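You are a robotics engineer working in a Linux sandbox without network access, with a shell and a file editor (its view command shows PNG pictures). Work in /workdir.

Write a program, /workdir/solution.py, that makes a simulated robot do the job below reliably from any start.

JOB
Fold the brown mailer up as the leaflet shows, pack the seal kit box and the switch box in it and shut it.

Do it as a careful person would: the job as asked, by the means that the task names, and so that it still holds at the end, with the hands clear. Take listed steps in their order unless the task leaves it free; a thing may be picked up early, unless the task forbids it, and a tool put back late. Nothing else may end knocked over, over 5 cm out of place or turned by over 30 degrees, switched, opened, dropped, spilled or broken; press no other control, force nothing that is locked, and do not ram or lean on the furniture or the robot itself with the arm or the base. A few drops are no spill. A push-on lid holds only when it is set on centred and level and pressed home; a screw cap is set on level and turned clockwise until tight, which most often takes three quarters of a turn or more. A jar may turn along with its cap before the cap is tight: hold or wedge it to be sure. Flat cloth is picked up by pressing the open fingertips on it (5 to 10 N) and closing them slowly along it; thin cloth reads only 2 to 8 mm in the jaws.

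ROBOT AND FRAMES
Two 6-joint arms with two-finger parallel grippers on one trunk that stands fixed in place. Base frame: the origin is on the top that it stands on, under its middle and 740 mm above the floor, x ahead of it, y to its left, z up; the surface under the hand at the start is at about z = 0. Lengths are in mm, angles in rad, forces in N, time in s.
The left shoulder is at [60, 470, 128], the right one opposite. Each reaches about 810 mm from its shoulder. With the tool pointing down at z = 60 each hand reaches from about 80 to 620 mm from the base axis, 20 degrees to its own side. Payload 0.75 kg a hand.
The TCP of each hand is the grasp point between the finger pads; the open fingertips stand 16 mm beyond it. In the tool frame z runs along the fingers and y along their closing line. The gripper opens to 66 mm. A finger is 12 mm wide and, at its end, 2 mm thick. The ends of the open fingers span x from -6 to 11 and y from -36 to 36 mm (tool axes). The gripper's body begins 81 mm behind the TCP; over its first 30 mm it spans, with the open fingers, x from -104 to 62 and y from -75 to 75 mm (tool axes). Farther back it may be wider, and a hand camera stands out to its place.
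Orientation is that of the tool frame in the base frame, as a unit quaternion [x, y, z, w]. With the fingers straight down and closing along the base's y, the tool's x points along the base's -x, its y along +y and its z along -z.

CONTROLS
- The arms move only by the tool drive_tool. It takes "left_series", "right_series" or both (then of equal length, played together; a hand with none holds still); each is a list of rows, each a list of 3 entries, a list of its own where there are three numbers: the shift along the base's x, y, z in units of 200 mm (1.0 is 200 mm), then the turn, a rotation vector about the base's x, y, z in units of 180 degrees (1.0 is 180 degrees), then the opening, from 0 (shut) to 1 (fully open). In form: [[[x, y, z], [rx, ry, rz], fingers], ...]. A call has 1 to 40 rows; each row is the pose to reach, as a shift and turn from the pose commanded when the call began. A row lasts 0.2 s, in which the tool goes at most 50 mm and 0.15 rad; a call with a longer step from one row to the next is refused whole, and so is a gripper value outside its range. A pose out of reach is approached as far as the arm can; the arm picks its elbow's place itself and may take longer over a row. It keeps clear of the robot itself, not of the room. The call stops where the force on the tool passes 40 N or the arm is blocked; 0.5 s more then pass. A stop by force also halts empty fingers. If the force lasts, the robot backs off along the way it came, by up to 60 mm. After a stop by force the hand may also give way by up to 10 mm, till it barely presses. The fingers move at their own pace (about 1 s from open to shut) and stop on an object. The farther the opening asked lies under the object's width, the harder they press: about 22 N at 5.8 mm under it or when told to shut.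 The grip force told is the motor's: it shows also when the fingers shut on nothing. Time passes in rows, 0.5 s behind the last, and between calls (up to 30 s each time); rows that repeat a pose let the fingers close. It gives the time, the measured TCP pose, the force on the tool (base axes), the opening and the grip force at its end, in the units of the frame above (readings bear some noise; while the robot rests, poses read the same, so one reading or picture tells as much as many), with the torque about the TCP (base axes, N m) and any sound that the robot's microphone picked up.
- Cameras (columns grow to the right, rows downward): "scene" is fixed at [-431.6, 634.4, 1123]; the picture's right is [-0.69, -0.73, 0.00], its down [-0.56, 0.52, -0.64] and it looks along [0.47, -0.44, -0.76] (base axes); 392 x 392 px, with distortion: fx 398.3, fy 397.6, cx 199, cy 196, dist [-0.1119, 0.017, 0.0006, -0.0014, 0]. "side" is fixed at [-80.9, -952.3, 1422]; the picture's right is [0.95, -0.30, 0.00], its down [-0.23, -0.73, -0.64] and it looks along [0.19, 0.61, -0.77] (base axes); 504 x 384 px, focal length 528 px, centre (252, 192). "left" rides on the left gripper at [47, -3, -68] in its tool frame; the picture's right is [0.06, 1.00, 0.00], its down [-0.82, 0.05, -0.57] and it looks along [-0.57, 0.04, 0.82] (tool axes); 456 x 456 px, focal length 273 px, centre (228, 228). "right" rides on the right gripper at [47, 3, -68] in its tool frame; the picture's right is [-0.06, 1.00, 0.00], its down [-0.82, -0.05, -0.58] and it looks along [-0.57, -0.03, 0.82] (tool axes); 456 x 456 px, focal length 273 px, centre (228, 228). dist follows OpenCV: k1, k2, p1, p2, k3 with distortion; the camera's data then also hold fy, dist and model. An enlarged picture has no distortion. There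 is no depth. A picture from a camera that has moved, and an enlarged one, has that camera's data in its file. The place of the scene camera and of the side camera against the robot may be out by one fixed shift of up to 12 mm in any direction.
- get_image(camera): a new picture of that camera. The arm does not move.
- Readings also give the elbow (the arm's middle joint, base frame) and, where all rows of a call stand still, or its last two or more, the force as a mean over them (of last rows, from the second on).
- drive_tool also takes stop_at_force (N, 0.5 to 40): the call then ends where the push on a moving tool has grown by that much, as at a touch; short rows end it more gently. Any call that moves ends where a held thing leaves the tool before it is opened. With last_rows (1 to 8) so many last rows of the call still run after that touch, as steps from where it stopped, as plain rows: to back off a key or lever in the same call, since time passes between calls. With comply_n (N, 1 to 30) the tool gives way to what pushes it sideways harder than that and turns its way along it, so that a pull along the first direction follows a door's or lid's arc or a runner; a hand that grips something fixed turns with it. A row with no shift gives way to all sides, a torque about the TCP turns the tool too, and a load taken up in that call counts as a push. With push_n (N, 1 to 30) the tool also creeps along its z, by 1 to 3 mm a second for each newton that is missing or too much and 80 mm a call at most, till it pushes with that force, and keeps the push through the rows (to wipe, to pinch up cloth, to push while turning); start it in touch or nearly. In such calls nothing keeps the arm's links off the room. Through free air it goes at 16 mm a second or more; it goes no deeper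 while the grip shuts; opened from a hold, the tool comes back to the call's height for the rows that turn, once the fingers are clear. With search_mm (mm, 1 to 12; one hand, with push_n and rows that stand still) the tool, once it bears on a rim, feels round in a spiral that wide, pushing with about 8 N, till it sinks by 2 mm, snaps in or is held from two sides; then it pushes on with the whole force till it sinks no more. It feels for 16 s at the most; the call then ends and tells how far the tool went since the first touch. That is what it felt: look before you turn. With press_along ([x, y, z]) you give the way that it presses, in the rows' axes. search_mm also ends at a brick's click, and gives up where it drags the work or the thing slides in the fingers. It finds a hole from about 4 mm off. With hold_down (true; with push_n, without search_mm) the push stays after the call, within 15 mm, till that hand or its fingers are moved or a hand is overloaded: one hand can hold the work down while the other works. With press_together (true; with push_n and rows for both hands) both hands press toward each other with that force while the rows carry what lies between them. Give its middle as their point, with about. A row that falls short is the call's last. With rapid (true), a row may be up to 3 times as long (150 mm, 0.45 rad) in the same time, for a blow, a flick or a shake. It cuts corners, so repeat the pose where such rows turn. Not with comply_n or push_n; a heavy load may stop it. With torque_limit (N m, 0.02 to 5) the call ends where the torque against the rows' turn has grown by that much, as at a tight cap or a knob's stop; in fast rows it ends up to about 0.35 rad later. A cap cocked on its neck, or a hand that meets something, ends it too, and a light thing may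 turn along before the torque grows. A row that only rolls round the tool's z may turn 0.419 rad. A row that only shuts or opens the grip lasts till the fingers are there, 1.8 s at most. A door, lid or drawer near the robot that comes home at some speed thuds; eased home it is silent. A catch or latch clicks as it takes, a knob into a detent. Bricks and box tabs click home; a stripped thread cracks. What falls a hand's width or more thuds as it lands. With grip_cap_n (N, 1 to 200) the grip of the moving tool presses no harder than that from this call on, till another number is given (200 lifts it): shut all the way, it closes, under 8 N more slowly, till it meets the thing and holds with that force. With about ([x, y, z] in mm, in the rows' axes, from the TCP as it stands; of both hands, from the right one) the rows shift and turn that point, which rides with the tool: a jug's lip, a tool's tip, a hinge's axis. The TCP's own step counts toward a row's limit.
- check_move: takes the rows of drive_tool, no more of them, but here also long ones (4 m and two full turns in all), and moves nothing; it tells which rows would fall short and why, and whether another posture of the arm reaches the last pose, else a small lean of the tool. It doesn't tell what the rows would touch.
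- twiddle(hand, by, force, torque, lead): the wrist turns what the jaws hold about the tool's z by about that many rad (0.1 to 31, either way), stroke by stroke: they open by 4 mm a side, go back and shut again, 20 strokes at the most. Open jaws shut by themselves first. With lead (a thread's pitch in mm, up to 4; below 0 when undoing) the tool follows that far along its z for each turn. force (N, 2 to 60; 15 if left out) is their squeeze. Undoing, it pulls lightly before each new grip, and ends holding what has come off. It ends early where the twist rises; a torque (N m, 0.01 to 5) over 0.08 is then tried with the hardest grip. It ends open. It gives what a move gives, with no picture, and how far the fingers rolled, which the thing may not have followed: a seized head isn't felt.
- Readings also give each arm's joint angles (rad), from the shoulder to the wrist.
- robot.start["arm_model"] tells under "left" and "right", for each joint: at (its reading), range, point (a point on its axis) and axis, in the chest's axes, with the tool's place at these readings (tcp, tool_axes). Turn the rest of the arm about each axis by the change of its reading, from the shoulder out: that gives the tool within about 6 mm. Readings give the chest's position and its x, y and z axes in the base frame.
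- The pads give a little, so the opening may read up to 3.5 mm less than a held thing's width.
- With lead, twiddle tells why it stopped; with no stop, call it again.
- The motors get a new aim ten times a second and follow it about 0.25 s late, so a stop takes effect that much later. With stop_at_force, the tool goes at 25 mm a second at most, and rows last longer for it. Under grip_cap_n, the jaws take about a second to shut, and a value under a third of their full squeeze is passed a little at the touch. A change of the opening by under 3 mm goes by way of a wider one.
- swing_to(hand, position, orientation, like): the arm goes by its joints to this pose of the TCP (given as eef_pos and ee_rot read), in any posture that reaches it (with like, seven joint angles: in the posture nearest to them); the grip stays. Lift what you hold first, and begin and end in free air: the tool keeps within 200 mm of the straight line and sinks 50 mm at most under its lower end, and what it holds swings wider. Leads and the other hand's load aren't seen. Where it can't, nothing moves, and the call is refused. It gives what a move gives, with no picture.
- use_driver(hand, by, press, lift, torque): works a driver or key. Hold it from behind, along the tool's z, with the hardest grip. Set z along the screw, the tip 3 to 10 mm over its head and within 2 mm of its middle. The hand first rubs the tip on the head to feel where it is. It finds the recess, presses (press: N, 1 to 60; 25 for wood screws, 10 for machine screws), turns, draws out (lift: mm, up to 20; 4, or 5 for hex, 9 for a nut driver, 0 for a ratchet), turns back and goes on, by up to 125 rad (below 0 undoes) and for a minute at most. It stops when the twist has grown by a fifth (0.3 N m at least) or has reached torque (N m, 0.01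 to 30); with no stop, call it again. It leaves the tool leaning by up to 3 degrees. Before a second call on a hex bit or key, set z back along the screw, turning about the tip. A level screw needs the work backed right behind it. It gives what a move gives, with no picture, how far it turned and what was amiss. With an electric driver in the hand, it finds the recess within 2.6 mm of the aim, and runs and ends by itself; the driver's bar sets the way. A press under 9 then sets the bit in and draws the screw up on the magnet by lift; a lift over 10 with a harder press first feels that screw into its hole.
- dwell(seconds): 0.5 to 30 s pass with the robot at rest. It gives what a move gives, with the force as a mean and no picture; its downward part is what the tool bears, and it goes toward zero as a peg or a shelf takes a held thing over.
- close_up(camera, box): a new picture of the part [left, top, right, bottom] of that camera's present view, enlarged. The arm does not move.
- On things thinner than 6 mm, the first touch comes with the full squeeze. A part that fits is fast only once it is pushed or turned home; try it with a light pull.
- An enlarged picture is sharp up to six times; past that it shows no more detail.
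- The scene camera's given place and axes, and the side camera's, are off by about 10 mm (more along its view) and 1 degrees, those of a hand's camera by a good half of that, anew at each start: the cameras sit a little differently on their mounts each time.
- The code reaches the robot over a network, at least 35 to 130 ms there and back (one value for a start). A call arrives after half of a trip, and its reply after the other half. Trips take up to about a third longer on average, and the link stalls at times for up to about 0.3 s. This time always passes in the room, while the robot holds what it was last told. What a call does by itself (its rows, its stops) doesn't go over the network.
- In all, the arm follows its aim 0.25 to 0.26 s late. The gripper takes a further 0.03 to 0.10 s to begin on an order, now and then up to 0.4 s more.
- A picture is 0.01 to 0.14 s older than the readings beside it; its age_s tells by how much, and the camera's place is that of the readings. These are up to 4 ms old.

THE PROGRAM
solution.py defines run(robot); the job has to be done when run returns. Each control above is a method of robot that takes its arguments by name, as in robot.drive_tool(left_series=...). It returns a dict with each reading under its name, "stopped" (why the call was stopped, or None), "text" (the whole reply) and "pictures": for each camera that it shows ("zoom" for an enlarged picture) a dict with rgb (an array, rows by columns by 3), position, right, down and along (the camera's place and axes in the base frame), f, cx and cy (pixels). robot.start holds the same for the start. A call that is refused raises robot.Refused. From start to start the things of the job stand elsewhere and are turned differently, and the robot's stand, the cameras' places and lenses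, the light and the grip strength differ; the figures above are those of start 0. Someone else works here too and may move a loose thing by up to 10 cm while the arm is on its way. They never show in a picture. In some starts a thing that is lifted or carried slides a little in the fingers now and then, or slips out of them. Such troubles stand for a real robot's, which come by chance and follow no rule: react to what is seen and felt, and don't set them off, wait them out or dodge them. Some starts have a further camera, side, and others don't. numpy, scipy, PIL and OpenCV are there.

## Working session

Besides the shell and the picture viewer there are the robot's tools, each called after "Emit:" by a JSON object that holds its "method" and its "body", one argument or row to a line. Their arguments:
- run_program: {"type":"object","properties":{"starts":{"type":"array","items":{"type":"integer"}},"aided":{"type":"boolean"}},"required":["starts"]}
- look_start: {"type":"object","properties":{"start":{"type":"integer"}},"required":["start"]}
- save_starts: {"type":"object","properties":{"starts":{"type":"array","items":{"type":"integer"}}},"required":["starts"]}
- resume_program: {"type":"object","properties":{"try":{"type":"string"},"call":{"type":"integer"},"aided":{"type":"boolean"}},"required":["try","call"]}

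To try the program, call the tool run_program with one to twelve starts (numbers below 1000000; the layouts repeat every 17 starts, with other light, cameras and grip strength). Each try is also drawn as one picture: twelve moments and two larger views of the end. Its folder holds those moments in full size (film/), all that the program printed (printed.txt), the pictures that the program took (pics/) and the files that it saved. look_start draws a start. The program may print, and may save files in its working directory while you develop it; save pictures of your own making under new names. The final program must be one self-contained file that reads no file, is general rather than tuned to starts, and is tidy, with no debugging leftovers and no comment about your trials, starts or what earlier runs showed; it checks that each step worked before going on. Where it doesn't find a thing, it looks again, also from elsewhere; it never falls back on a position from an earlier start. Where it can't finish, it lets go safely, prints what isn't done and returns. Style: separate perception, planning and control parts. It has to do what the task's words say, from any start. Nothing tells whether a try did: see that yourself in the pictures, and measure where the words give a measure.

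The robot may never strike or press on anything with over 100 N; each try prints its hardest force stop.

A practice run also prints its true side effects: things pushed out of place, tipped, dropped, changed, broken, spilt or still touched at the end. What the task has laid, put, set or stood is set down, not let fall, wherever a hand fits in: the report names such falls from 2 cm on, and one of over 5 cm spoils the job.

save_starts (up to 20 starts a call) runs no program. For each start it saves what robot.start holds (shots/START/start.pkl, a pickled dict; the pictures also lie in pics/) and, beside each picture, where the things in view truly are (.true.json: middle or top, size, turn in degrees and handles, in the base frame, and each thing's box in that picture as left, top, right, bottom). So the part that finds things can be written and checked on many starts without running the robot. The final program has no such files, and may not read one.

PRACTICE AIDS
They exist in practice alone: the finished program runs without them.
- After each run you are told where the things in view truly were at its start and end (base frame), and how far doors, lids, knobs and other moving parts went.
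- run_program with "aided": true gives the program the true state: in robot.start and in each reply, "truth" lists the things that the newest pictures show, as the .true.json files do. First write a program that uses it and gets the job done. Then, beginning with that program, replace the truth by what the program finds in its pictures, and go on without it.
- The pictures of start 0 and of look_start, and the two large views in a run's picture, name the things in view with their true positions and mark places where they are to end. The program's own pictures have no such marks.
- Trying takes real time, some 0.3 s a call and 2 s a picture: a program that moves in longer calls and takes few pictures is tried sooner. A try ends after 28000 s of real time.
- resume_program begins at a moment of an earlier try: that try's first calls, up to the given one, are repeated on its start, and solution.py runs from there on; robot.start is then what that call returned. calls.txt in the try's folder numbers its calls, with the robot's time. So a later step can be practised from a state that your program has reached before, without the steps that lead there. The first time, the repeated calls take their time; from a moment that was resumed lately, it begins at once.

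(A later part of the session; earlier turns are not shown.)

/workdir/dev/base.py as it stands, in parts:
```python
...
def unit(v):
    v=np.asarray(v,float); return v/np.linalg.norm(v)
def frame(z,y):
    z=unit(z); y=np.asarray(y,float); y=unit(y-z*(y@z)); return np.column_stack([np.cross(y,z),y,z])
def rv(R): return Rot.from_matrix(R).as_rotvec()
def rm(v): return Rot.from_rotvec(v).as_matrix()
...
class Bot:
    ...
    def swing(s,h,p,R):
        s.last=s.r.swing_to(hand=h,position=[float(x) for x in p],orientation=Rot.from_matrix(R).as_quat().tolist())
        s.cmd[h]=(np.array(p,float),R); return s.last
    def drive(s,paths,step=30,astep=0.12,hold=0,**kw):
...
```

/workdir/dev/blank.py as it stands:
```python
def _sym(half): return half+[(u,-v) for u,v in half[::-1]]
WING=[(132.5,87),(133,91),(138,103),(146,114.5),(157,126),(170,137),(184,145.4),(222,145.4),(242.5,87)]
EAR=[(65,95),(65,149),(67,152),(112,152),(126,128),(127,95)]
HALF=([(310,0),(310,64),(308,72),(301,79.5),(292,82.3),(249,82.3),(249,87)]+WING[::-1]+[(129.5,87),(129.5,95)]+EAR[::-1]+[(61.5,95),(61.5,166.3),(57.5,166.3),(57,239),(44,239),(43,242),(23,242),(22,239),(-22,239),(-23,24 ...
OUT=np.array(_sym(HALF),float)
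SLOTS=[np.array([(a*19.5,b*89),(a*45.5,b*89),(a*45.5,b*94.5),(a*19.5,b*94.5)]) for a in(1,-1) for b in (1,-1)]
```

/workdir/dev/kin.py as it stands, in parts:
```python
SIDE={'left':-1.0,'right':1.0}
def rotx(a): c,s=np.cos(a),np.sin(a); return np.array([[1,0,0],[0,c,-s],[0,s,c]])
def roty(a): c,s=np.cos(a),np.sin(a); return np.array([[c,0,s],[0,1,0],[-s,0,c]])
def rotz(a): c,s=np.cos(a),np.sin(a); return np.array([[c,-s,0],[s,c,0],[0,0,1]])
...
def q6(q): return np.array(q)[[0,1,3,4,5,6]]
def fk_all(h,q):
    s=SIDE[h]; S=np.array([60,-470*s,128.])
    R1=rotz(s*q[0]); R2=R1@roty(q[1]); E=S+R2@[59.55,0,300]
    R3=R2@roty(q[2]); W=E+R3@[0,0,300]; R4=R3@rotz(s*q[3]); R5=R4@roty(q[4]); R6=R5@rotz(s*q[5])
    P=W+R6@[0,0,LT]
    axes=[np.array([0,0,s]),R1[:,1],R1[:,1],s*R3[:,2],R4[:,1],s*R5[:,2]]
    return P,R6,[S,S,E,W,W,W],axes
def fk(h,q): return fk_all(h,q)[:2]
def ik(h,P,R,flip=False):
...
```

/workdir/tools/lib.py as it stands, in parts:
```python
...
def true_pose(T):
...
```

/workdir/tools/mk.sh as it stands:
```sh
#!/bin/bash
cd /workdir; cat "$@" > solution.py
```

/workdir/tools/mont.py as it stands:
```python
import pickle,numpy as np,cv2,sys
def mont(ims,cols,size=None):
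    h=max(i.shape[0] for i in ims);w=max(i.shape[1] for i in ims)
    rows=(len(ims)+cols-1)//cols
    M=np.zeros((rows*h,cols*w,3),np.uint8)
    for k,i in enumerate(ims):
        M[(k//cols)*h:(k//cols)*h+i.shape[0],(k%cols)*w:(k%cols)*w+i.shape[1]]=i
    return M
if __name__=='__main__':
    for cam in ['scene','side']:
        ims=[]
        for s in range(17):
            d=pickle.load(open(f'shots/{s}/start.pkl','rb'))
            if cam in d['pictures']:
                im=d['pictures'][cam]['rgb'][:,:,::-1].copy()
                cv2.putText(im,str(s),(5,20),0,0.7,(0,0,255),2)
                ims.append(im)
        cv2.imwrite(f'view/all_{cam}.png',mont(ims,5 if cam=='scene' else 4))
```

View /workdir/view/a.png

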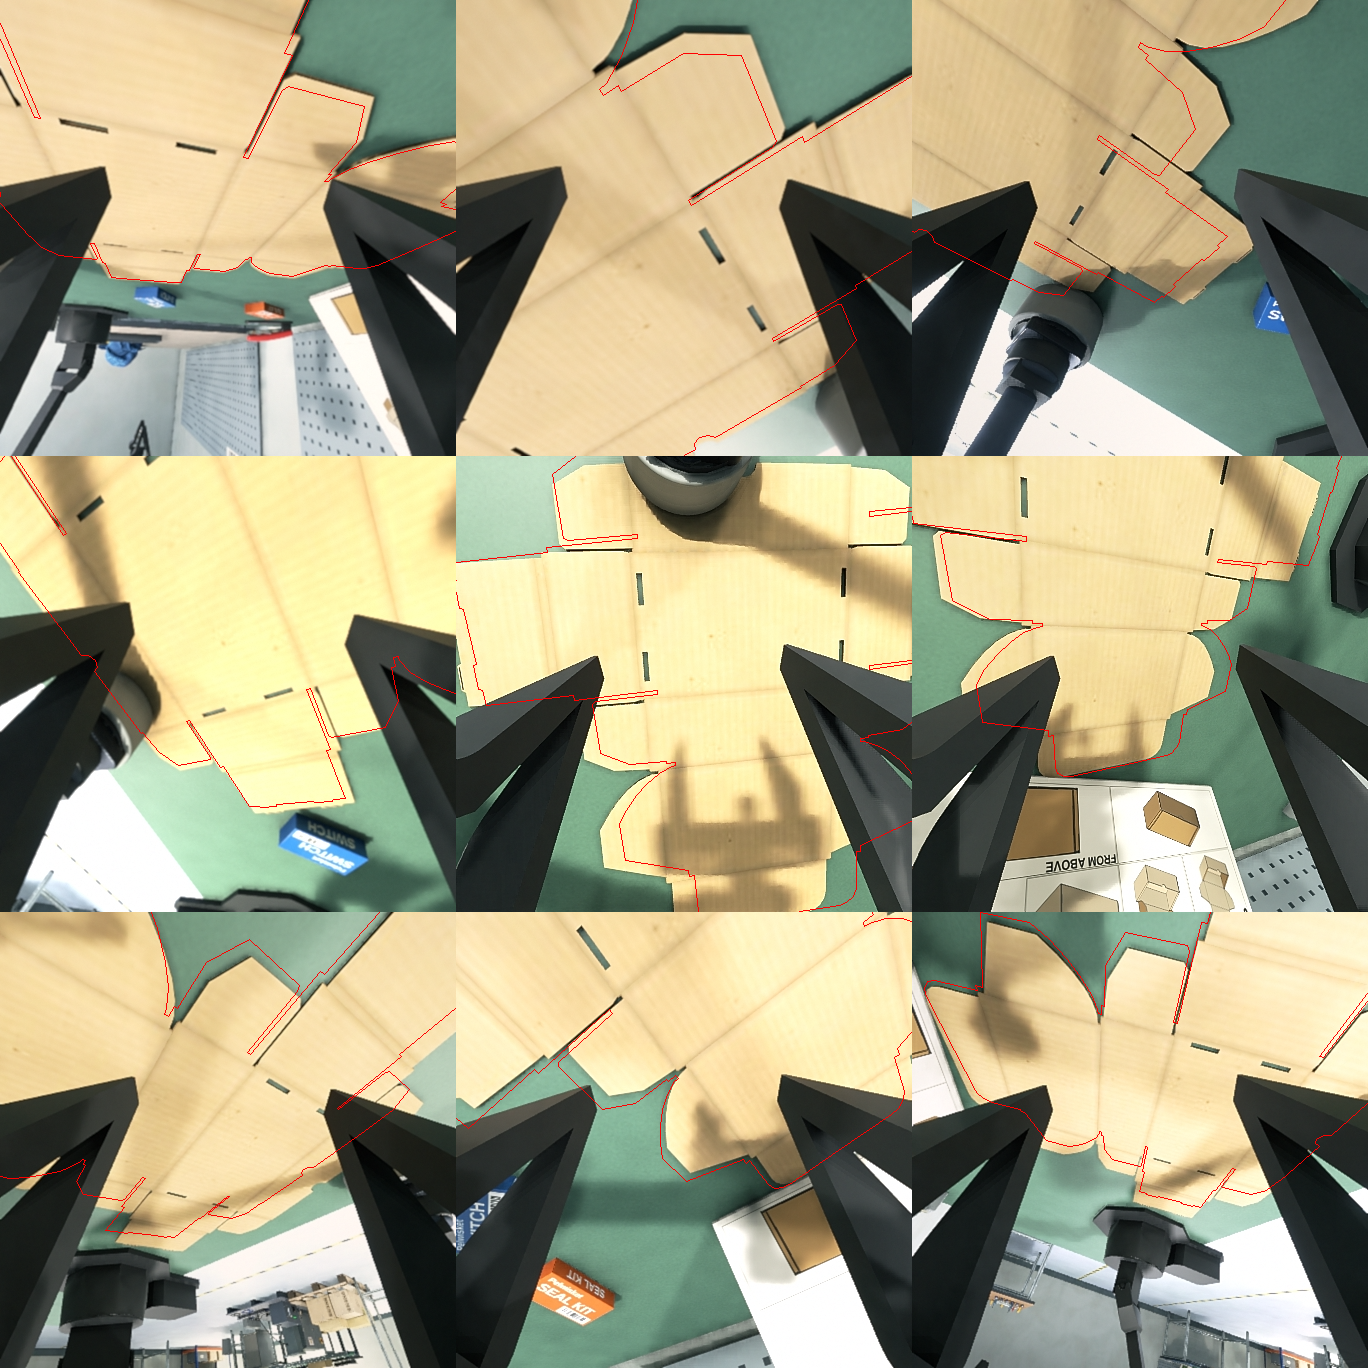

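```bash
cd /workdir; cat > tools/pnp.py <<'E'
exec(open('/workdir/tools/lib.py').read()); exec(open('/workdir/dev/blank.py').read())
from scipy.ndimage import map_coordinates
def sample_poly(poly,ds,hole=False):
    poly=np.array(poly,float); a=poly; b=np.roll(poly,-1,0)
    area=(a[:,0]*b[:,1]-a[:,1]*b[:,0]).sum(); sg=np.sign(area)*(-1 if hole else 1)
    P=[];N=[];I=[]
    for i,(x,y) in enumerate(zip(a,b)):
        L=np.linalg.norm(y-x)
        if L<4: continue
        n=max(1,int(L/ds)); t=(np.arange(n)+.5)/n; d=(y-x)/L
        P.append(x+t[:,None]*(y-x)); N.append(np.tile([d[1]*sg,-d[0]*sg],(n,1))); I+= [i]*n
    return np.vstack(P),np.vstack(N),np.array(I)
SP,SN,SI=sample_poly(OUT,4)
for k,s_ in enumerate(SLOTS):
    a,b,i=sample_poly(s_,3,True); SP=np.vstack([SP,a]); SN=np.vstack([SN,b]); SI=np.r_[SI,1000+10*k+i]
def masks(rgb):
    f=cv2.GaussianBlur(rgb.astype(np.float32),(0,0),0.8); r,g,b=f[...,0],f[...,1],f[...,2]
    s=r+g+b+15
    card=((r-g)/s>0.005)&((r-b)/s>0.07)&((g-b)/s>0.025)&(r>60)&((r-g)/s<0.13)
    green=((g-r)/s>0.04)&((g-b)/s>0.0)&(g>35)
    return card,green
def camR(p): 
    M=np.column_stack([p['right'],p['down'],p['along']]); U,_,V=np.linalg.svd(M); return U@V
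def prj(p,Rc,t,P):
    d=(P-t)@Rc; z=np.maximum(d[:,2],1e-3)
    return np.stack([p['cx']+p['f']*d[:,0]/z,p['cy']+p['f']*d[:,1]/z],1),d[:,2]
def coarse(p,c,R,card,green,rng=40):
    Rc=camR(p); t=p['position']; H,W=card.shape
    best=None; S=card.astype(np.float32)-green
    for roll in np.radians([-6,-3,0,3,6]):
        R2=Rc@rotz(roll)
        ys,xs=np.mgrid[-rng:H+rng:2,-rng:W+rng:2]
        d=np.stack([(xs+.5-p['cx'])/p['f'],(ys+.5-p['cy'])/p['f'],np.ones_like(xs)],-1)@R2.T
        k=(3-t[2])/np.minimum(d[...,2],-1e-6); X=(t+d*k[...,None]-c)@R
        m=cv2.remap(TEMPL,((X[...,0]+200)).astype(np.float32),((X[...,1]+300)).astype(np.float32),cv2.INTER_LINEAR)*2-1
        sc=cv2.matchTemplate(m.astype(np.float32),S[::2,::2].astype(np.float32),cv2.TM_CCORR)
        j,i=np.unravel_index(sc.argmax(),sc.shape)
        if best is None or sc.max()>best[0]: best=(sc.max(),R2@roty((2*i-rng)/p['f']/1.15)@rotx(-(2*j-rng)/p['f']/1.15))
    return best[1]
TEMPL=np.zeros((600,560),np.float32); cv2.fillPoly(TEMPL,[np.round((OUT+[200,300])*8).astype(np.int32)],1,shift=3)
def match(p,Rc,t,P,N,red,card,green,w):
    x,z=prj(p,Rc,t,P); x2,_=prj(p,Rc,t,P+N*0.5); T3=np.cross([0,0,1],N); x3,_=prj(p,Rc,t,P+T3*.5)
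    tg=x3-x; tg/=np.linalg.norm(tg,axis=1)[:,None]+1e-9; n=np.stack([tg[:,1],-tg[:,0]],1); n*=np.sign(((x2-x)*n).sum(1))[:,None]
    H,W=red.shape; ok=(z>20)&(x[:,0]>3)&(x[:,0]<W-3)&(x[:,1]>3)&(x[:,1]<H-3)
    s=np.arange(-w-3,w+3.01,.5); X=x[:,None]+n[:,None]*s[None,:,None]-.5
    sm=lambda im,o=1: map_coordinates(im,[X[...,1],X[...,0]],order=o,mode='nearest')
    r=sm(red); cd=sm(card.astype(np.float32),0); gr=sm(green.astype(np.float32),0)
    g=(r[:,4:-8]-r[:,8:-4])/(r[:,4:-8]+r[:,8:-4]+20); ss=s[6:-6]
    g2=(r[:,5:-7]-r[:,7:-5])
    val=(cd[:,:-12]>0)&(g>0.1)
    sc=np.where(val,g2,0)*np.exp(-.5*(ss/(w*.8))**2); k=sc.argmax(1); ar=np.arange(len(k)); ok&=sc[ar,k]>5
    k=np.clip(k,1,len(ss)-2); a,b,cc=g2[ar,k-1],g2[ar,k],g2[ar,k+1]; dd=np.clip(.5*(a-cc)/np.minimum(a-2*b+cc,-1e-3),-1,1)*.5
    off=ss[k]+dd
    return ok,x+n*off[:,None],n
def finger_mask(rgb):
    f=cv2.GaussianBlur(rgb.astype(np.float32),(0,0),1); dark=(f.max(2)-f.min(2)<14)&(f.max(2)<110)
    dark=cv2.morphologyEx(dark.astype(np.uint8),cv2.MORPH_OPEN,np.ones((9,9),np.uint8))
    return cv2.dilate(dark,np.ones((9,9),np.uint8))>0
def fit(p,c,R,docoarse=True):
    card,green=masks(p['rgb']); red=p['rgb'][...,0].astype(np.float32); fm=finger_mask(p['rgb'])
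    Rc=coarse(p,c,R,card,green) if docoarse else camR(p); t=p['position'].copy(); t0=t.copy()
    P=c+np.c_[SP,np.full(len(SP),3.)]@R.T; N=np.c_[SN,np.zeros(len(SN))]@R.T
    for w in (16,12,8,6,4,3,2.5,2):
        P[:,2]=np.where(((t-P)*N).sum(1)>0,2.0,3.0)
        ok,m,n=match(p,Rc,t,P,N,red,card,green,w)
        mi=np.clip(m.astype(int),0,[red.shape[1]-1,red.shape[0]-1]); ok&=~fm[mi[:,1],mi[:,0]]
        for it in range(4):
            def res(d): return ((prj(p,rm(d[:3])@Rc,t+d[3:],P[ok])[0]-m[ok])*n[ok]).sum(1)
            r=res(np.zeros(6)); J=np.stack([(res(e*h)-r)/h for e,h in zip(np.eye(6),[1e-4]*3+[1e-2]*3)],1)
            wt=1/(1+(r/(w*.3))**2)**2; A=J.T@(J*wt[:,None]); b=-J.T@(wt*r)
            lam=np.r_[[1]*3,[w*w/300.]*3]; pr=np.r_[0,0,0,t-t0]
            d=np.linalg.solve(A+np.diag(lam),b-lam*pr); Rc=rm(d[:3])@Rc; t=t+d[3:]
    inl=np.abs(r)<1
    return dict(Rc=Rc,t=t,n=inl.sum(),frac=inl.mean(),rms=np.sqrt((r[inl]**2).mean()),idx=np.where(ok)[0],m=m[ok],nn=n[ok],r=r,P=P[ok],cov=np.linalg.inv(A+np.diag(lam)))
def draw(p,Rc,t,c,R):
    im=np.ascontiguousarray(p['rgb'][:,:,::-1]); x,z=prj(p,Rc,t,c+np.c_[OUT,np.full(len(OUT),3)]@R.T)
    for k in range(len(x)):
        if z[k]>10 and z[k-1]>10: cv2.line(im,tuple(((x[k]-.5)*8).astype(int)),tuple(((x[k-1]-.5)*8).astype(int)),(0,0,255),1,cv2.LINE_AA,3)
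    return im
if __name__=='__main__':
    out={}
    for s in (4,8,11):
        D=pickle.load(open(f'runs/005_start{s}/calib.pkl','rb')); c,R=true_pose(D['T']); out[s]=[]
        for i,d in enumerate(D['data']):
            if d['cam']=='scene': continue
            p=d['pic']; F=fit(p,c,R); F.update(cam=d['cam'],last=d['last'],pic={k:v for k,v in p.items() if k!='rgb'},c=c,R=R,i=i); out[s].append(F)
            if s==4: print(i,d['cam'],F['n'],round(F['frac'],2),round(F['rms'],2),F['t']-p['position'],np.degrees(rv(F['Rc']@camR(p).T)),np.sqrt(np.diag(F['cov'])[3:]))
    pickle.dump(out,open('fits.pkl','wb'))
E
time python3 tools/pnp.py
```

```text
1 scenezoom 510 0.99 0.31 [  8.3  -0.4 -12.3] [ 0.1 -0.2 -0.4] [1.4 1.1 2.1]
2 scenezoom 189 0.79 0.33 [ 5.1  0.7 -8.8] [-0.1 -0.3 -0.5] [1.9 1.  2.6]
3 scenezoom 205 0.8 0.34 [ 6.7  0.  -9.3] [-0.1 -0.3 -0.4] [1.4 0.9 2.2]
4 scenezoom 226 0.86 0.4 [  5.5   0.6 -12.3] [ 0.  -0.3 -0.5] [1.5 1.3 1.9]
5 side 581 1.0 0.3 [ 6.6 -0.4 -8.4] [0.4 0.1 0.2] [5.6 6.9 2.6]
6 sidezoom 582 0.97 0.38 [ 5.2 -1.6 -9.1] [0.5 0.1 0.2] [4.3 5.8 1.9]
7 sidezoom 175 0.72 0.48 [ 2.3 -1.9 -8.1] [ 0.4 -0.1  0.3] [6.9 7.1 2.5]
8 sidezoom 182 0.71 0.44 [ 0.3 -0.2 -7.9] [ 0.4 -0.1  0.2] [6.1 6.6 2.3]
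9 sidezoom 188 0.81 0.42 [10.7 -1.4 -9.6] [0.5 0.3 0.1] [4.5 5.8 2.3]
10 left 208 0.77 0.38 [-1.2  9.9 -9.7] [ 0.1  1.4 -0.2] [0.2 0.1 0.2]
11 left 283 0.89 0.41 [ 6.1 -8.6 -6.2] [-0.2  0.4 -0.2] [0.3 0.2 0.3]
12 left 157 0.8 0.36 [-8.3  6.3 -5.3] [-0.8  1.3 -0.2] [0.3 0.3 0.5]
13 left 115 0.79 0.45 [ -3.1   0.3 -11.2] [-0.1  0.6  0.2] [0.7 0.7 1.8]
14 left 74 0.55 0.32 [ -3.8   1.9 -11.4] [-0.2  0.6 -0.1] [0.5 0.5 0.5]
15 left 147 0.82 0.29 [ 7.3  2.9 -8.8] [0.6 1.3 0. ] [0.2 0.3 0.4]
16 left 246 0.84 0.46 [ -0.9  -1.6 -12.4] [-0.1  0.8 -0.4] [0.8 0.8 0.4]
17 left 70 0.71 0.31 [-4.1  4.  -9.3] [-0.6  1.2 -0.3] [0.8 0.4 0.6]
18 left 199 0.7 0.39 [  3.9   3.2 -10.1] [-0.1  1.5 -0.6] [0.5 0.7 0.3]
19 left 317 0.74 0.4 [ 7.1 -1.2 -9.7] [ 1.   1.  -0.1] [0.3 0.3 0.3]
20 left 236 0.8 0.4 [  1.9  -4.4 -11. ] [ 0.2  0.8 -0.3] [0.7 0.4 0.4]
21 left 256 0.77 0.43 [  0.4  -1.3 -11.3] [-0.   1.3 -0.5] [0.6 0.5 0.4]
22 left 141 0.89 0.46 [-9.2 -4.1 -4.3] [-0.9  1.  -0.2] [0.4 0.8 0.4]
23 left 123 0.84 0.34 [ 8.9  1.2 -6.7] [-0.1  2.  -0.3] [0.9 0.5 0.6]
24 left 130 0.79 0.48 [ -3.1   6.9 -10.2] [-0.3  1.8 -0.3] [1.6 1.3 0.9]
25 left 329 0.85 0.4 [  2.6  -5.8 -11.5] [-0.3  0.9 -0.3] [0.4 0.3 0.4]
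26 left 119 0.68 0.42 [ -5.1   1.7 -10.1] [-0.4  0.8 -0.7] [1.1 0.7 0.3]
27 left 220 0.83 0.39 [ -2.6  -4.7 -11. ] [-0.4  0.9 -0.5] [0.5 0.6 0.7]
28 left 226 0.81 0.42 [ -3.7   2.3 -12. ] [-0.3  1.  -0.6] [0.7 0.8 0.6]
29 left 158 0.96 0.4 [ 0.8 -8.3 -6.6] [-0.2  0.5  0.1] [1.4 0.5 0.5]
30 left 206 0.83 0.41 [-6.5 -4.6 -9.3] [-1.   1.  -0.4] [0.5 0.7 0.7]
31 left 34 0.56 0.33 [-2.1 -1.7 -3.9] [-1.4 -0.5  1.8] [0.8 1.4 1.5]
32 right 310 0.86 0.34 [-3.1 10.7  6.7] [ 3.4  2.7 -4.7] [0.3 0.2 0.3]
33 right 286 0.91 0.38 [-6.3 -4.4  2.2] [ 5.3  1.5 -5. ] [0.5 0.4 0.7]
34 right 140 0.9 0.32 [0.7 7.7 4.4] [ 4.6  2.3 -4.4] [0.6 0.3 0.9]
35 right 159 0.75 0.41 [-5.6 -5.2  2.1] [ 5.6  2.9 -2.1] [0.9 1.1 0.9]
36 right 151 0.85 0.38 [-4.  -3.3  4. ] [ 4.9  3.8 -3.6] [1.6 1.5 1.8]
37 right 218 0.83 0.44 [-5.4 -5.2 -0.1] [ 5.7  3.  -2.5] [0.7 0.6 0.8]
38 right 106 0.71 0.35 [ 9.6  5.  11. ] [ 3.1  3.7 -4.9] [1.  0.4 0.4]
39 right 284 0.88 0.37 [-9.7 -0.3 -1.8] [ 5.4  2.3 -3.5] [0.4 0.5 0.7]
40 right 311 0.98 0.39 [-9.7  5.3  5. ] [ 4.3  2.2 -4.2] [0.7 0.4 0.7]
41 right 338 0.9 0.36 [-6.7  1.8  1.2] [ 4.8  1.7 -5.1] [0.3 0.2 0.4]
42 right 257 0.88 0.35 [-10.1   6.9   4.5] [ 3.7  2.4 -4.1] [0.4 0.2 0.5]
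43 right 213 0.86 0.4 [-8.4 -4.2  0.5] [ 5.7  1.7 -2.8] [0.5 0.3 0.8]
44 right 304 0.78 0.41 [12.6 -1.6  9.1] [ 4.   3.9 -4.3] [0.5 0.6 0.3]
45 right 169 0.89 0.39 [-6.2 -3.9  5.5] [ 4.9  2.2 -4.7] [0.6 0.7 1. ]
46 right 195 0.79 0.42 [ 4.5 -5.9  5.1] [ 5.4  2.8 -4.1] [0.4 0.4 0.3]
47 right 202 0.89 0.39 [ 5.5 -0.4  9.2] [ 4.7  4.6 -1.7] [0.8 1.1 0.5]
48 right 293 0.9 0.38 [-1.5 -6.2  3. ] [ 4.   0.8 -6.5] [0.5 0.3 0.4]
49 right 397 0.93 0.35 [-6.5  8.1  4. ] [ 4.3  1.9 -3.8] [0.5 0.3 0.5]
50 right 237 0.81 0.4 [-3.4 -4.8  0.5] [ 5.4  3.6 -2. ] [0.5 0.4 0.4]
51 right 352 0.87 0.35 [-2.   9.6  8.9] [ 3.5  3.2 -4.4] [0.4 0.3 0.4]
52 right 343 0.88 0.39 [-11.6   2.9  -2.2] [ 4.8  2.3 -2.8] [0.6 0.3 0.5]
53 right 222 0.84 0.39 [4.1 4.2 9.7] [ 4.2  3.6 -3. ] [0.6 0.6 0.5]
real	0m37.663s
user	0m36.152s
sys	0m1.564s
```

```bash
cd /workdir; cat > tools/kfit.py <<'E'
exec(open('/workdir/tools/pnp.py').read().split("if __name__")[0])
from scipy.optimize import least_squares
np.set_printoptions(precision=2,linewidth=200)
out=pickle.load(open('fits.pkl','rb'))
def gtorque(h,q):
    P,R,pts,ax=fk_all(h,q); S,E,W=pts[0],pts[2],pts[3]
    ms=[(0.79,(S+E)/2+(E-S)*0.2,1),(0.32,E+(W-E)*.35,2),(0.41,E+(W-E)*.84,3),(0.115,W+R[:,2]*47,4),(0.42,W+R@[-34,0,95],5),(0.18,W+R@[0,0,145],5)]
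    tau=np.zeros(6)
    for m,c,k in ms:
        for j in range(k+1): tau[j]+=ax[j]@np.cross((c-pts[j])/1000,[0,0,-9.81*m])
    return tau
sets=[]
for s in out:
    for h in ('left','right'):
        L=[]
        for F in out[s]:
            if F['cam']!=h or F['n']<100 or F['frac']<0.7: continue
            l=F['last']
            if h+'_joint angles' not in l: print(l.keys()); raise SystemExit
            P=np.array(l[h+'_eef_pos']); R=Rot.from_quat(l[h+'_ee_rot']).as_matrix()
            F['q']=q6(l[h+'_joint angles']); F['mp']=R.T@(F['pic']['position']-P); F['mR']=R.T@camR(F['pic']); F['tau']=gtorque(h,F['q'])
            F['Wh']=np.linalg.cholesky(np.linalg.inv(F['cov']*1.0+np.diag([.001**2]*3+[.3**2]*3))).T
            F['force']=np.r_[l[h+'_wrist_force'],l[h+'_ft_torque']]
            L.append(F)
        sets.append((s,h,L)); print(s,h,len(L),L[0]['mp'],rv(L[0]['mR']))
def model(h,F,x,mode):
    dq=x[:6].copy()
    if 'c' in mode: dq+=x[18:24]*F['tau']
    if 'b' in mode: dq+=x[24:30]*np.tanh(F['tau']/0.03)
    if 's' in mode: dq+=x[30:36]*F['q']
    P,R=fk(h,F['q']+dq); S=np.array([60,-470*SIDE[h],0])
    t=P+R@(F['mp']+x[9:12]); Rc=R@rm(x[6:9])@F['mR']
    if 'B' in mode: t=S+rm(x[12:15])@(t-S)+x[15:18]; Rc=rm(x[12:15])@Rc
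    return t,Rc
if __name__=='__main__':
  for mode in ['','c','cb','cbB','cbs']:
    print('mode',mode)
    for s,h,L in sets:
        sig=np.r_[[.05]*6,[.02]*3,[6]*3,[.01]*3,[5]*3,[.02]*6,[.02]*6,[.02]*6]
        def res(x,raw=False):
            r=[]
            for F in L:
                t,Rc=model(h,F,x,mode); e=np.r_[rv(F['Rc']@Rc.T),F['t']-t]
                r.append(e if raw else F['Wh']@e)
            return np.array(r) if raw else np.r_[np.concatenate(r),x/sig]
        o=least_squares(res,np.zeros(36),x_scale=sig,loss='soft_l1'); e=res(o.x,True); x=o.x
        print(s,h[0],'cost %.0f'%o.cost,'rms deg',np.degrees(e[:,:3].std(0)),'mm',e[:,3:].std(0),'dq',np.degrees(x[:6]),'mount',np.degrees(x[6:9]),x[9:12])
        if mode: print('        c',np.degrees(x[18:24]),'b',np.degrees(x[24:30]),'base',np.degrees(x[12:15]),x[15:18],'s',x[30:36]*100)
E
time python3 tools/kfit.py
```

```text
dict_keys(['stopped', 'taken', 'truth'])
real	0m1.242s
user	0m1.156s
sys	0m0.185s
```

```bash
cd /workdir; python3 - <<'E'
s=open('tools/kfit.py').read()
a=s.index("            l=F['last']"); b=s.index("F['tau']=gtorque")
s=s[:a]+"""            l=ST[s]; P=np.array(l[h+'_eef_pos']); R=Rot.from_quat(l[h+'_ee_rot']).as_matrix()
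            F['mp']=R.T@(l['pictures'][h]['position']-P); F['mR']=R.T@camR(l['pictures'][h])
            R=camR(F['pic'])@F['mR'].T; P=F['pic']['position']-R@F['mp']; F['q']=ik(h,P,R); """+s[b:]
s=s.replace("            F['force']=np.r_[l[h+'_wrist_force'],l[h+'_ft_torque']]\n","")
s=s.replace("sets=[]","sets=[]; ST={s:pickle.load(open(f'shots/{s}/start.pkl','rb')) for s in out}")
open('tools/kfit.py','w').write(s)
E
time python3 tools/kfit.py
```

```text
4 left 17 [ 46.34  -2.64 -68.65] [-0.49 -0.46  1.46]
4 right 22 [ 46.95   2.85 -68.25] [-0.47 -0.5   1.57]
8 left 12 [ 46.71  -2.31 -68.65] [-0.49 -0.46  1.46]
8 right 18 [ 46.97   2.71 -68.44] [-0.47 -0.49  1.57]
11 left 18 [ 46.81  -2.08 -68.83] [-0.49 -0.46  1.46]
11 right 16 [ 46.57   2.62 -68.09] [-0.47 -0.5   1.57]
mode 
4 l cost 51 rms deg [0.14 0.3  0.11] mm [1.34 1.07 1.03] dq [-0.62  0.09 -0.01  0.97  0.67 -1.09] mount [-0.32  0.1   0.09] [-6.16  3.   10.13]
4 r cost 178 rms deg [0.16 0.17 0.14] mm [1.43 1.14 1.34] dq [-0.78 -2.08  2.12  4.53 -3.13  1.25] mount [0.69 0.46 0.08] [-3.69  3.74  6.94]
8 l cost 38 rms deg [0.17 0.28 0.19] mm [1.56 1.17 0.81] dq [ 0.46  0.31 -0.49 -1.22  0.26 -0.12] mount [0.4  0.47 0.09] [-11.88  -2.86   7.09]
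8 r cost 46 rms deg [0.19 0.38 0.12] mm [1.56 0.93 0.8 ] dq [-0.44 -0.47  0.78  1.85 -1.19 -4.42] mount [ 0.14  0.1  -0.34] [ 6.84 -1.84 -1.61]
11 l cost 114 rms deg [0.22 0.22 0.12] mm [1.21 1.49 0.83] dq [ 1.81 -0.03  0.25 -2.76 -2.24 -0.13] mount [0.88 0.2  0.04] [-2.36 -0.44 -0.83]
11 r cost 59 rms deg [0.12 0.25 0.11] mm [0.7  0.81 1.42] dq [ 0.03  1.   -0.8  -1.33  1.45 -1.21] mount [ 0.15  0.13 -0.17] [-1.58 -0.47 -5.73]
mode c
4 l cost 49 rms deg [0.13 0.3  0.11] mm [1.3  1.04 1.01] dq [-0.62  0.18  0.01  0.98  0.66 -1.09] mount [-0.31  0.1   0.09] [-6.07  2.97 10.09]
        c [ 0.   -0.02 -0.01  0.1  -0.17  0.07] b [0. 0. 0. 0. 0. 0.] base [ 0. -0. -0.] [-0.  0. -0.] s [0. 0. 0. 0. 0. 0.]
4 r cost 124 rms deg [0.19 0.22 0.14] mm [1.45 1.29 1.08] dq [-0.95 -3.78  3.74  4.89 -3.12  1.16] mount [0.65 0.4  0.08] [-4.08  3.38 10.55]
        c [ 0.    0.17 -0.39  1.32  0.99 -0.07] b [0. 0. 0. 0. 0. 0.] base [0. 0. 0.] [-0.  0. -0.] s [0. 0. 0. 0. 0. 0.]
8 l cost 26 rms deg [0.17 0.27 0.17] mm [1.61 1.03 0.59] dq [ 0.45  0.61 -1.09 -1.21  0.38 -0.12] mount [0.39 0.42 0.1 ] [-11.75  -2.89   7.65]
        c [-0.   -0.05  0.14  0.22  0.06  0.57] b [0. 0. 0. 0. 0. 0.] base [ 0. -0.  0.] [-0. -0.  0.] s [0. 0. 0. 0. 0. 0.]
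8 r cost 35 rms deg [0.2  0.34 0.11] mm [1.56 0.96 0.73] dq [-0.45 -0.79  0.44  1.9  -1.18 -4.43] mount [ 0.16  0.11 -0.34] [ 6.76 -1.79 -1.27]
        c [ 0.    0.04  0.11  0.21 -0.23 -0.15] b [0. 0. 0. 0. 0. 0.] base [-0.  0. -0.] [-0. -0. -0.] s [0. 0. 0. 0. 0. 0.]
11 l cost 108 rms deg [0.27 0.2  0.14] mm [1.2  1.52 0.78] dq [ 1.79 -0.23  0.52 -2.67 -2.13 -0.15] mount [0.88 0.21 0.04] [-2.49 -0.35 -0.33]
        c [-0.    0.03 -0.1   0.7   0.31  0.28] b [0. 0. 0. 0. 0. 0.] base [-0. -0.  0.] [ 0. -0. -0.] s [0. 0. 0. 0. 0. 0.]
11 r cost 44 rms deg [0.13 0.25 0.1 ] mm [0.72 0.84 1.39] dq [ 0.04  1.58 -2.19 -1.34  1.56 -1.23] mount [ 0.15  0.19 -0.17] [-1.57 -0.51 -6.45]
        c [ 0.   -0.06  0.37 -0.18 -0.71  0.49] b [0. 0. 0. 0. 0. 0.] base [0. 0. 0.] [-0.  0. -0.] s [0. 0. 0. 0. 0. 0.]
mode cb
4 l cost 48 rms deg [0.12 0.3  0.1 ] mm [1.29 1.05 1.01] dq [-0.62  0.14 -0.13  0.98  0.68 -1.09] mount [-0.33  0.12  0.09] [-6.03  3.   10.17]
        c [ 0.   -0.01  0.03  0.47 -0.33  0.07] b [ 0.    0.02 -0.02 -0.09  0.02 -0.  ] base [ 0. -0. -0.] [-0. -0. -0.] s [0. 0. 0. 0. 0. 0.]
4 r cost 121 rms deg [0.19 0.23 0.14] mm [1.42 1.28 1.09] dq [-0.94 -3.4   3.43  4.82 -3.12  1.15] mount [0.65 0.41 0.08] [-4.06  3.35 10.43]
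        c [ 0.    0.17 -0.4   1.49  0.92  0.3 ] b [-0.   -0.37  0.37 -0.12 -0.01 -0.04] base [-0.  0. -0.] [-0.  0. -0.] s [0. 0. 0. 0. 0. 0.]
8 l cost 26 rms deg [0.17 0.27 0.16] mm [1.61 1.06 0.59] dq [ 0.46  0.53 -0.85 -1.22  0.39 -0.11] mount [0.39 0.42 0.09] [-11.79  -2.93   7.66]
        c [-0.   -0.05  0.1   0.2  -0.07 -0.17] b [ 0.    0.08 -0.13  0.    0.04  0.06] base [ 0. -0.  0.] [0. 0. 0.] s [0. 0. 0. 0. 0. 0.]
8 r cost 35 rms deg [0.19 0.33 0.11] mm [1.56 0.96 0.73] dq [-0.45 -0.68  0.38  1.9  -1.18 -4.43] mount [ 0.16  0.11 -0.34] [ 6.74 -1.78 -1.26]
        c [ 0.    0.04  0.11  0.15 -0.24 -0.05] b [ 0.   -0.11  0.06  0.02  0.01 -0.01] base [ 0.  0. -0.] [0. 0. 0.] s [0. 0. 0. 0. 0. 0.]
11 l cost 106 rms deg [0.28 0.22 0.14] mm [1.17 1.55 0.79] dq [ 1.79 -0.21  0.37 -2.66 -2.13 -0.16] mount [0.9  0.21 0.04] [-2.53 -0.35 -0.35]
        c [-0.    0.03 -0.07  0.18 -0.01  0.32] b [-0.   -0.03  0.06  0.12  0.08 -0.02] base [-0. -0. -0.] [-0.  0. -0.] s [0. 0. 0. 0. 0. 0.]
11 r cost 44 rms deg [0.13 0.25 0.1 ] mm [0.72 0.84 1.39] dq [ 0.03  1.38 -1.94 -1.33  1.62 -1.24] mount [ 0.16  0.19 -0.17] [-1.55 -0.54 -6.48]
        c [ 0.   -0.06  0.37  0.12 -0.62  0.28] b [-0.    0.2  -0.26 -0.06 -0.09  0.01] base [-0. -0. -0.] [0. 0. 0.] s [0. 0. 0. 0. 0. 0.]
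mode cbB
4 l cost 32 rms deg [0.13 0.24 0.1 ] mm [0.92 1.07 0.95] dq [-0.29  0.18 -0.03  1.1   0.69 -0.83] mount [-0.34  0.15  0.07] [-6.32  2.67 10.04]
        c [ 0.    0.01  0.03  0.43  0.03 -0.1 ] b [-0.    0.03 -0.   -0.04 -0.01  0.03] base [-0.21 -0.21  0.01] [ 2.87  0.34 -0.36] s [0. 0. 0. 0. 0. 0.]
4 r cost 29 rms deg [0.1  0.16 0.09] mm [0.77 0.43 0.83] dq [-1.31 -0.57 -0.26  4.3  -2.74  0.91] mount [0.57 0.47 0.06] [-3.97  2.73  5.92]
        c [0.   0.03 0.08 0.47 0.2  0.11] b [-0.   -0.09 -0.04 -0.02  0.01 -0.02] base [ 0.31  0.4  -0.05] [-10.68  -3.43   0.2 ] s [0. 0. 0. 0. 0. 0.]
8 l cost 20 rms deg [0.16 0.26 0.17] mm [1.45 1.06 0.61] dq [ 0.42 -0.34 -0.31 -1.33  0.41 -0.12] mount [0.38 0.39 0.1 ] [-11.92  -2.99   8.71]
        c [-0.    0.01  0.05  0.37  0.36  0.15] b [ 0.   -0.05 -0.05  0.02  0.02  0.02] base [ 0.1   0.28 -0.02] [ 0.24 -2.08  0.46] s [0. 0. 0. 0. 0. 0.]
8 r cost 25 rms deg [0.19 0.35 0.11] mm [1.6  0.75 0.69] dq [-0.56  0.42 -0.37  1.88 -1.06 -4.53] mount [ 0.15  0.12 -0.34] [ 7.02 -1.77 -2.66]
        c [ 0.   -0.02  0.17 -0.12 -0.48 -0.16] b [-0.    0.07 -0.06  0.01  0.    0.01] base [ 0.27 -0.2  -0.02] [-2.01 -1.02 -0.13] s [0. 0. 0. 0. 0. 0.]
11 l cost 31 rms deg [0.16 0.13 0.11] mm [0.56 0.95 0.63] dq [ 0.95 -0.25  0.15 -2.83 -2.29 -0.8 ] mount [0.79 0.12 0.14] [-1.85 -0.32 -0.03]
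        c [-0.    0.03  0.04  0.23  0.15  0.2 ] b [-0.   -0.04  0.02  0.01  0.03  0.02] base [ 0.09  0.05 -0.04] [-6.03 -2.87  1.  ] s [0. 0. 0. 0. 0. 0.]
11 r cost 21 rms deg [0.14 0.25 0.09] mm [0.65 0.67 1.27] dq [ 0.35  0.24 -0.26 -1.02  1.35 -0.98] mount [ 0.13  0.15 -0.13] [-1.63 -0.6  -4.34]
        c [ 0.   -0.01  0.1   0.27 -0.1  -0.03] b [ 0.    0.04 -0.04 -0.03 -0.02  0.01] base [-0.24 -0.3   0.01] [5.68 0.57 0.45] s [0. 0. 0. 0. 0. 0.]
mode cbs
4 l cost 42 rms deg [0.12 0.29 0.11] mm [1.3  0.82 0.95] dq [-0.43  0.64  0.44  0.99  0.84 -1.07] mount [-0.34  0.11  0.09] [-5.72  2.93  9.62]
        c [-0.   -0.14  0.05  0.59 -0.61  0.11] b [ 0.    0.1   0.07 -0.11  0.05  0.03] base [-0. -0.  0.] [-0.  0. -0.] s [-0.31  0.65 -0.56  0.2  -0.4   0.01]
4 r cost 103 rms deg [0.2  0.21 0.15] mm [1.03 1.12 1.24] dq [-1.59 -3.34  3.85  4.84 -2.58  1.07] mount [0.56 0.46 0.07] [-4.23  3.21 10.87]
        c [ 0.    0.15 -0.35  1.4   0.52  0.94] b [-0.   -0.36  0.39 -0.15 -0.03 -0.05] base [ 0.  0. -0.] [-0.  0.  0.] s [ 1.   -0.42 -0.64 -0.11 -0.87 -0.04]
8 l cost 20 rms deg [0.17 0.27 0.15] mm [1.55 0.99 0.62] dq [ 0.93  0.36 -0.48 -1.18  0.45 -0.11] mount [0.37 0.48 0.1 ] [-11.67  -3.01   7.04]
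        c [ 0.    0.01  0.03 -0.37 -0.24  0.02] b [ 0.    0.06 -0.08  0.05  0.03  0.05] base [-0. -0.  0.] [ 0. -0.  0.] s [-0.81 -0.71 -0.14 -0.57 -0.18  0.03]
8 r cost 32 rms deg [0.19 0.34 0.1 ] mm [1.54 0.86 0.72] dq [-0.66 -0.58  0.93  1.88 -1.17 -4.42] mount [ 0.16  0.12 -0.34] [ 6.81 -1.77 -1.56]
        c [-0.    0.03 -0.    0.11 -0.15 -0.07] b [-0.   -0.09  0.14  0.01  0.01 -0.03] base [-0.  0. -0.] [-0. -0. -0.] s [ 0.35 -0.25 -0.28  0.02 -0.07  0.04]
11 l cost 102 rms deg [0.24 0.23 0.14] mm [1.31 1.3  0.74] dq [ 2.05 -0.06  1.14 -2.66 -2.25 -0.15] mount [0.91 0.17 0.04] [-2.39 -0.4  -1.13]
        c [-0.    0.02 -0.19  0.47  0.02  0.17] b [-0.   -0.01  0.17  0.13  0.07 -0.03] base [ 0.  0. -0.] [ 0. -0.  0.] s [-0.43 -0.55 -0.39  0.7  -0.05  0.03]
11 r cost 39 rms deg [0.12 0.26 0.1 ] mm [0.68 0.77 1.51] dq [ 0.33  1.01 -1.94 -1.33  1.13 -1.25] mount [ 0.16  0.12 -0.17] [-1.79 -0.55 -6.12]
        c [-0.   -0.    0.25  0.6   0.06  0.06] b [ 0.    0.15 -0.26 -0.04 -0.09  0.06] base [ 0. -0.  0.] [-0. -0. -0.] s [-0.44 -0.13  0.48  0.32  0.69 -0.1 ]
real	1m41.091s
user	1m41.078s
sys	0m0.170s
```

```bash
cd /workdir; cat > tools/t4.py <<'E'
exec(open('/workdir/tools/kfit.py').read().split("if __name__")[0])
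import io
for s in (4,8,11):
    D=pickle.load(open(f'runs/005_start{s}/calib.pkl','rb'))
    for h in ('left','right'):
        l=ST[s]; P=np.array(l[h+'_eef_pos']); R=Rot.from_quat(l[h+'_ee_rot']).as_matrix()
        mp=R.T@(l['pictures'][h]['position']-P); mR=R.T@camR(l['pictures'][h]); E=[];Tq=[];Dr=[];prev=None;EP=[]
        for d in D['data']:
            if d['cam']!=h: continue
            R=camR(d['pic'])@mR.T; P=d['pic']['position']-R@mp; q=ik(h,P,R); qc=ik(h,*d['cmd'])
            if prev is not None: E.append(q-qc); Tq.append(gtorque(h,q)); Dr.append(np.sign(qc-prev)); EP.append(P-d['cmd'][0])
            prev=qc
        E=np.degrees(E);Tq=np.array(Tq);Dr=np.array(Dr)
        o=[]
        for j in range(6):
            A=np.c_[Tq[:,j],Dr[:,j]]; x=np.linalg.lstsq(A,E[:,j],rcond=None)[0]; o.append('%.3f %.2f (%.2f)'%(*x,(E[:,j]-A@x).std()))
        print(s,h[0],' | '.join(o),np.mean(EP,0),np.std(EP,0))
print(Tq.mean(0))
cal={}
for s,h,L in sets:
    sig=np.r_[[.03,.01,.01,.05,.05,.05],[.01]*3,[6]*3,[.005]*3,[6,6,2]]
    def res(x):
        return np.r_[np.concatenate([F['Wh']@(lambda t,Rc:np.r_[rv(F['Rc']@Rc.T),F['t']-t])(*model(h,F,x,'B')) for F in L]),x/sig]
    o=least_squares(res,np.zeros(18),x_scale=sig,loss='soft_l1'); cal[s,h]=dict(x=o.x,mp=L[0]['mp'],mR=L[0]['mR']); print(s,h,o.cost,np.degrees(o.x[:9]),o.x[9:12],np.degrees(o.x[12:15]),o.x[15:])
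pickle.dump(cal,open('cal.pkl','wb'))
E
python3 tools/t4.py | tail -13
```

```text
Traceback (most recent call last):
  File "/workdir/tools/t4.py", line 1, in <module>
    exec(open('/workdir/tools/kfit.py').read().split("if __name__")[0])
    ~~~~^^^^^^^^^^^^^^^^^^^^^^^^^^^^^^^^^^^^^^^^^^^^^^^^^^^^^^^^^^^^^^^
  File "<string>", line 1
    exec(open('/workdir/tools/pnp.py').read().split("
                                                    ^
SyntaxError: unterminated string literal (detected at line 1)
```

```bash
cd /workdir; sed -i 's|split("if __name__")\[0\])|rsplit("if __name__",1)[0])|' tools/t4.py tools/kfit.py; python3 tools/t4.py | tail -13
```

```text
4 l 0.000 -0.07 (0.18) | 0.191 -0.88 (0.21) | 0.106 -0.41 (0.18) | -0.229 -0.18 (0.26) | -0.495 -0.34 (0.16) | 3.820 -0.00 (0.28) [-0.3   1.73 -5.81] [0.88 1.13 3.97]
4 r 0.000 -0.11 (0.04) | 0.172 -0.98 (0.36) | 0.099 -0.39 (0.23) | 0.616 -0.10 (0.18) | 0.428 -0.12 (0.26) | 0.704 -0.19 (0.15) [ -0.49  -1.15 -14.13] [1.45 1.51 7.94]
8 l 0.000 -0.11 (0.11) | 0.152 -0.82 (0.35) | 0.114 -0.48 (0.16) | 0.498 -0.24 (0.24) | 0.171 -0.23 (0.24) | 3.496 -0.18 (0.25) [-0.1   1.97 -7.04] [1.09 1.68 3.44]
8 r 0.000 -0.18 (0.04) | 0.168 -1.01 (0.33) | 0.140 -0.39 (0.27) | 0.020 -0.21 (0.18) | -0.380 -0.26 (0.27) | 2.532 -0.19 (0.16) [  0.15  -1.17 -12.71] [1.54 1.6  6.57]
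11 l 0.000 -0.13 (0.10) | 0.175 -0.96 (0.17) | 0.150 -0.43 (0.12) | 0.597 -0.05 (0.17) | 0.152 -0.23 (0.13) | 3.570 -0.31 (0.21) [-0.63  2.27 -6.86] [1.43 1.28 4.17]
11 r 0.000 -0.15 (0.07) | 0.158 -0.96 (0.52) | 0.117 -0.44 (0.28) | 0.325 -0.17 (0.22) | 0.146 -0.30 (0.23) | 4.067 -0.31 (0.20) [ -0.79  -1.63 -13.44] [1.35 1.59 7.37]
[ 0.    7.55  3.54 -0.07  0.15  0.01]
4 left 33.79446518177758 [-0.26  0.13  0.05  1.11  0.7  -0.86 -0.32  0.14  0.02] [-6.27  2.61  9.71] [-0.09 -0.17  0.01] [ 2.92  0.8  -0.81]
4 right 34.53657983862845 [-1.34 -0.35 -0.28  4.27 -2.63  0.95  0.57  0.48  0.02] [-3.69  2.69  4.44] [ 0.18  0.39 -0.03] [-11.34  -3.78  -0.63]
8 left 23.17206862280917 [ 0.44 -0.19 -0.24 -1.38  0.39 -0.17  0.39  0.44  0.03] [-11.71  -2.99   6.73] [ 0.07  0.27 -0.01] [ 0.01 -1.99 -1.24]
8 right 28.961605140393285 [-0.58  0.11  0.18  1.93 -1.05 -4.79  0.15  0.1  -0.09] [ 6.94 -1.61 -2.02] [ 0.07 -0.14 -0.02] [-1.94 -1.36  0.19]
11 left 33.83140392298217 [ 0.96  0.02  0.1  -2.86 -2.23 -0.9   0.78  0.11  0.04] [-1.64 -0.46 -0.87] [ 0.08  0.04 -0.02] [-6.56 -2.35 -0.04]
11 right 22.59969417469618 [ 0.38  0.12  0.1  -1.02  1.31 -1.05  0.12  0.14 -0.04] [-1.57 -0.47 -4.39] [-0.32 -0.28  0.01] [5.94 0.41 0.28]
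```

```bash
cd /workdir; cat > dev/e3.py <<'E'
def run(robot):
    B=Bot(robot); rng=np.random.default_rng(1); log=[]
    def rec(tag):
        log.append(dict(tag=tag,cmd={h:B.cmd[h] for h in B.cmd},last={k:x for k,x in B.last.items() if k not in('pictures','text','truth')}))
    for rep in range(4):
        home={}
        for h,s in(('left',1),('right',-1)):
            t=np.radians([0,35,20,50][rep]); y=[190,130,300,170][rep]
            home[h]=(np.array([[250,280,200,230][rep],s*y,[120,90,100,100][rep]]),frame([0,-s*np.sin(t),-np.cos(t)],[0,1,0] if rep%2==0 else [-s,0,0]))
            B.swing(h,*home[h])
        rec('swing'); B.last=robot.dwell(seconds=2); rec('dwell'); B.last=robot.dwell(seconds=5); rec('dwell')
        for k in range(16):
            d=rng.normal(size=3); d=unit(d)*rng.choice([5,15,30,45]); w=rng.normal(size=3)*0.08
            B.drive({h:[(home[h][0]+d*[1,SIDE[h],1],rm(w)@home[h][1])] for h in home},step=rng.choice([5,20])); rec('move')
            if k%4==0: B.last=robot.dwell(seconds=1); rec('dwell')
            if k%8==4: B.last=robot.dwell(seconds=4); rec('dwell')
    pickle.dump(log,open('log.pkl','wb'))
E
tools/mk.sh dev/base.py dev/kin.py dev/e3.py
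```

```text
(no output)
```

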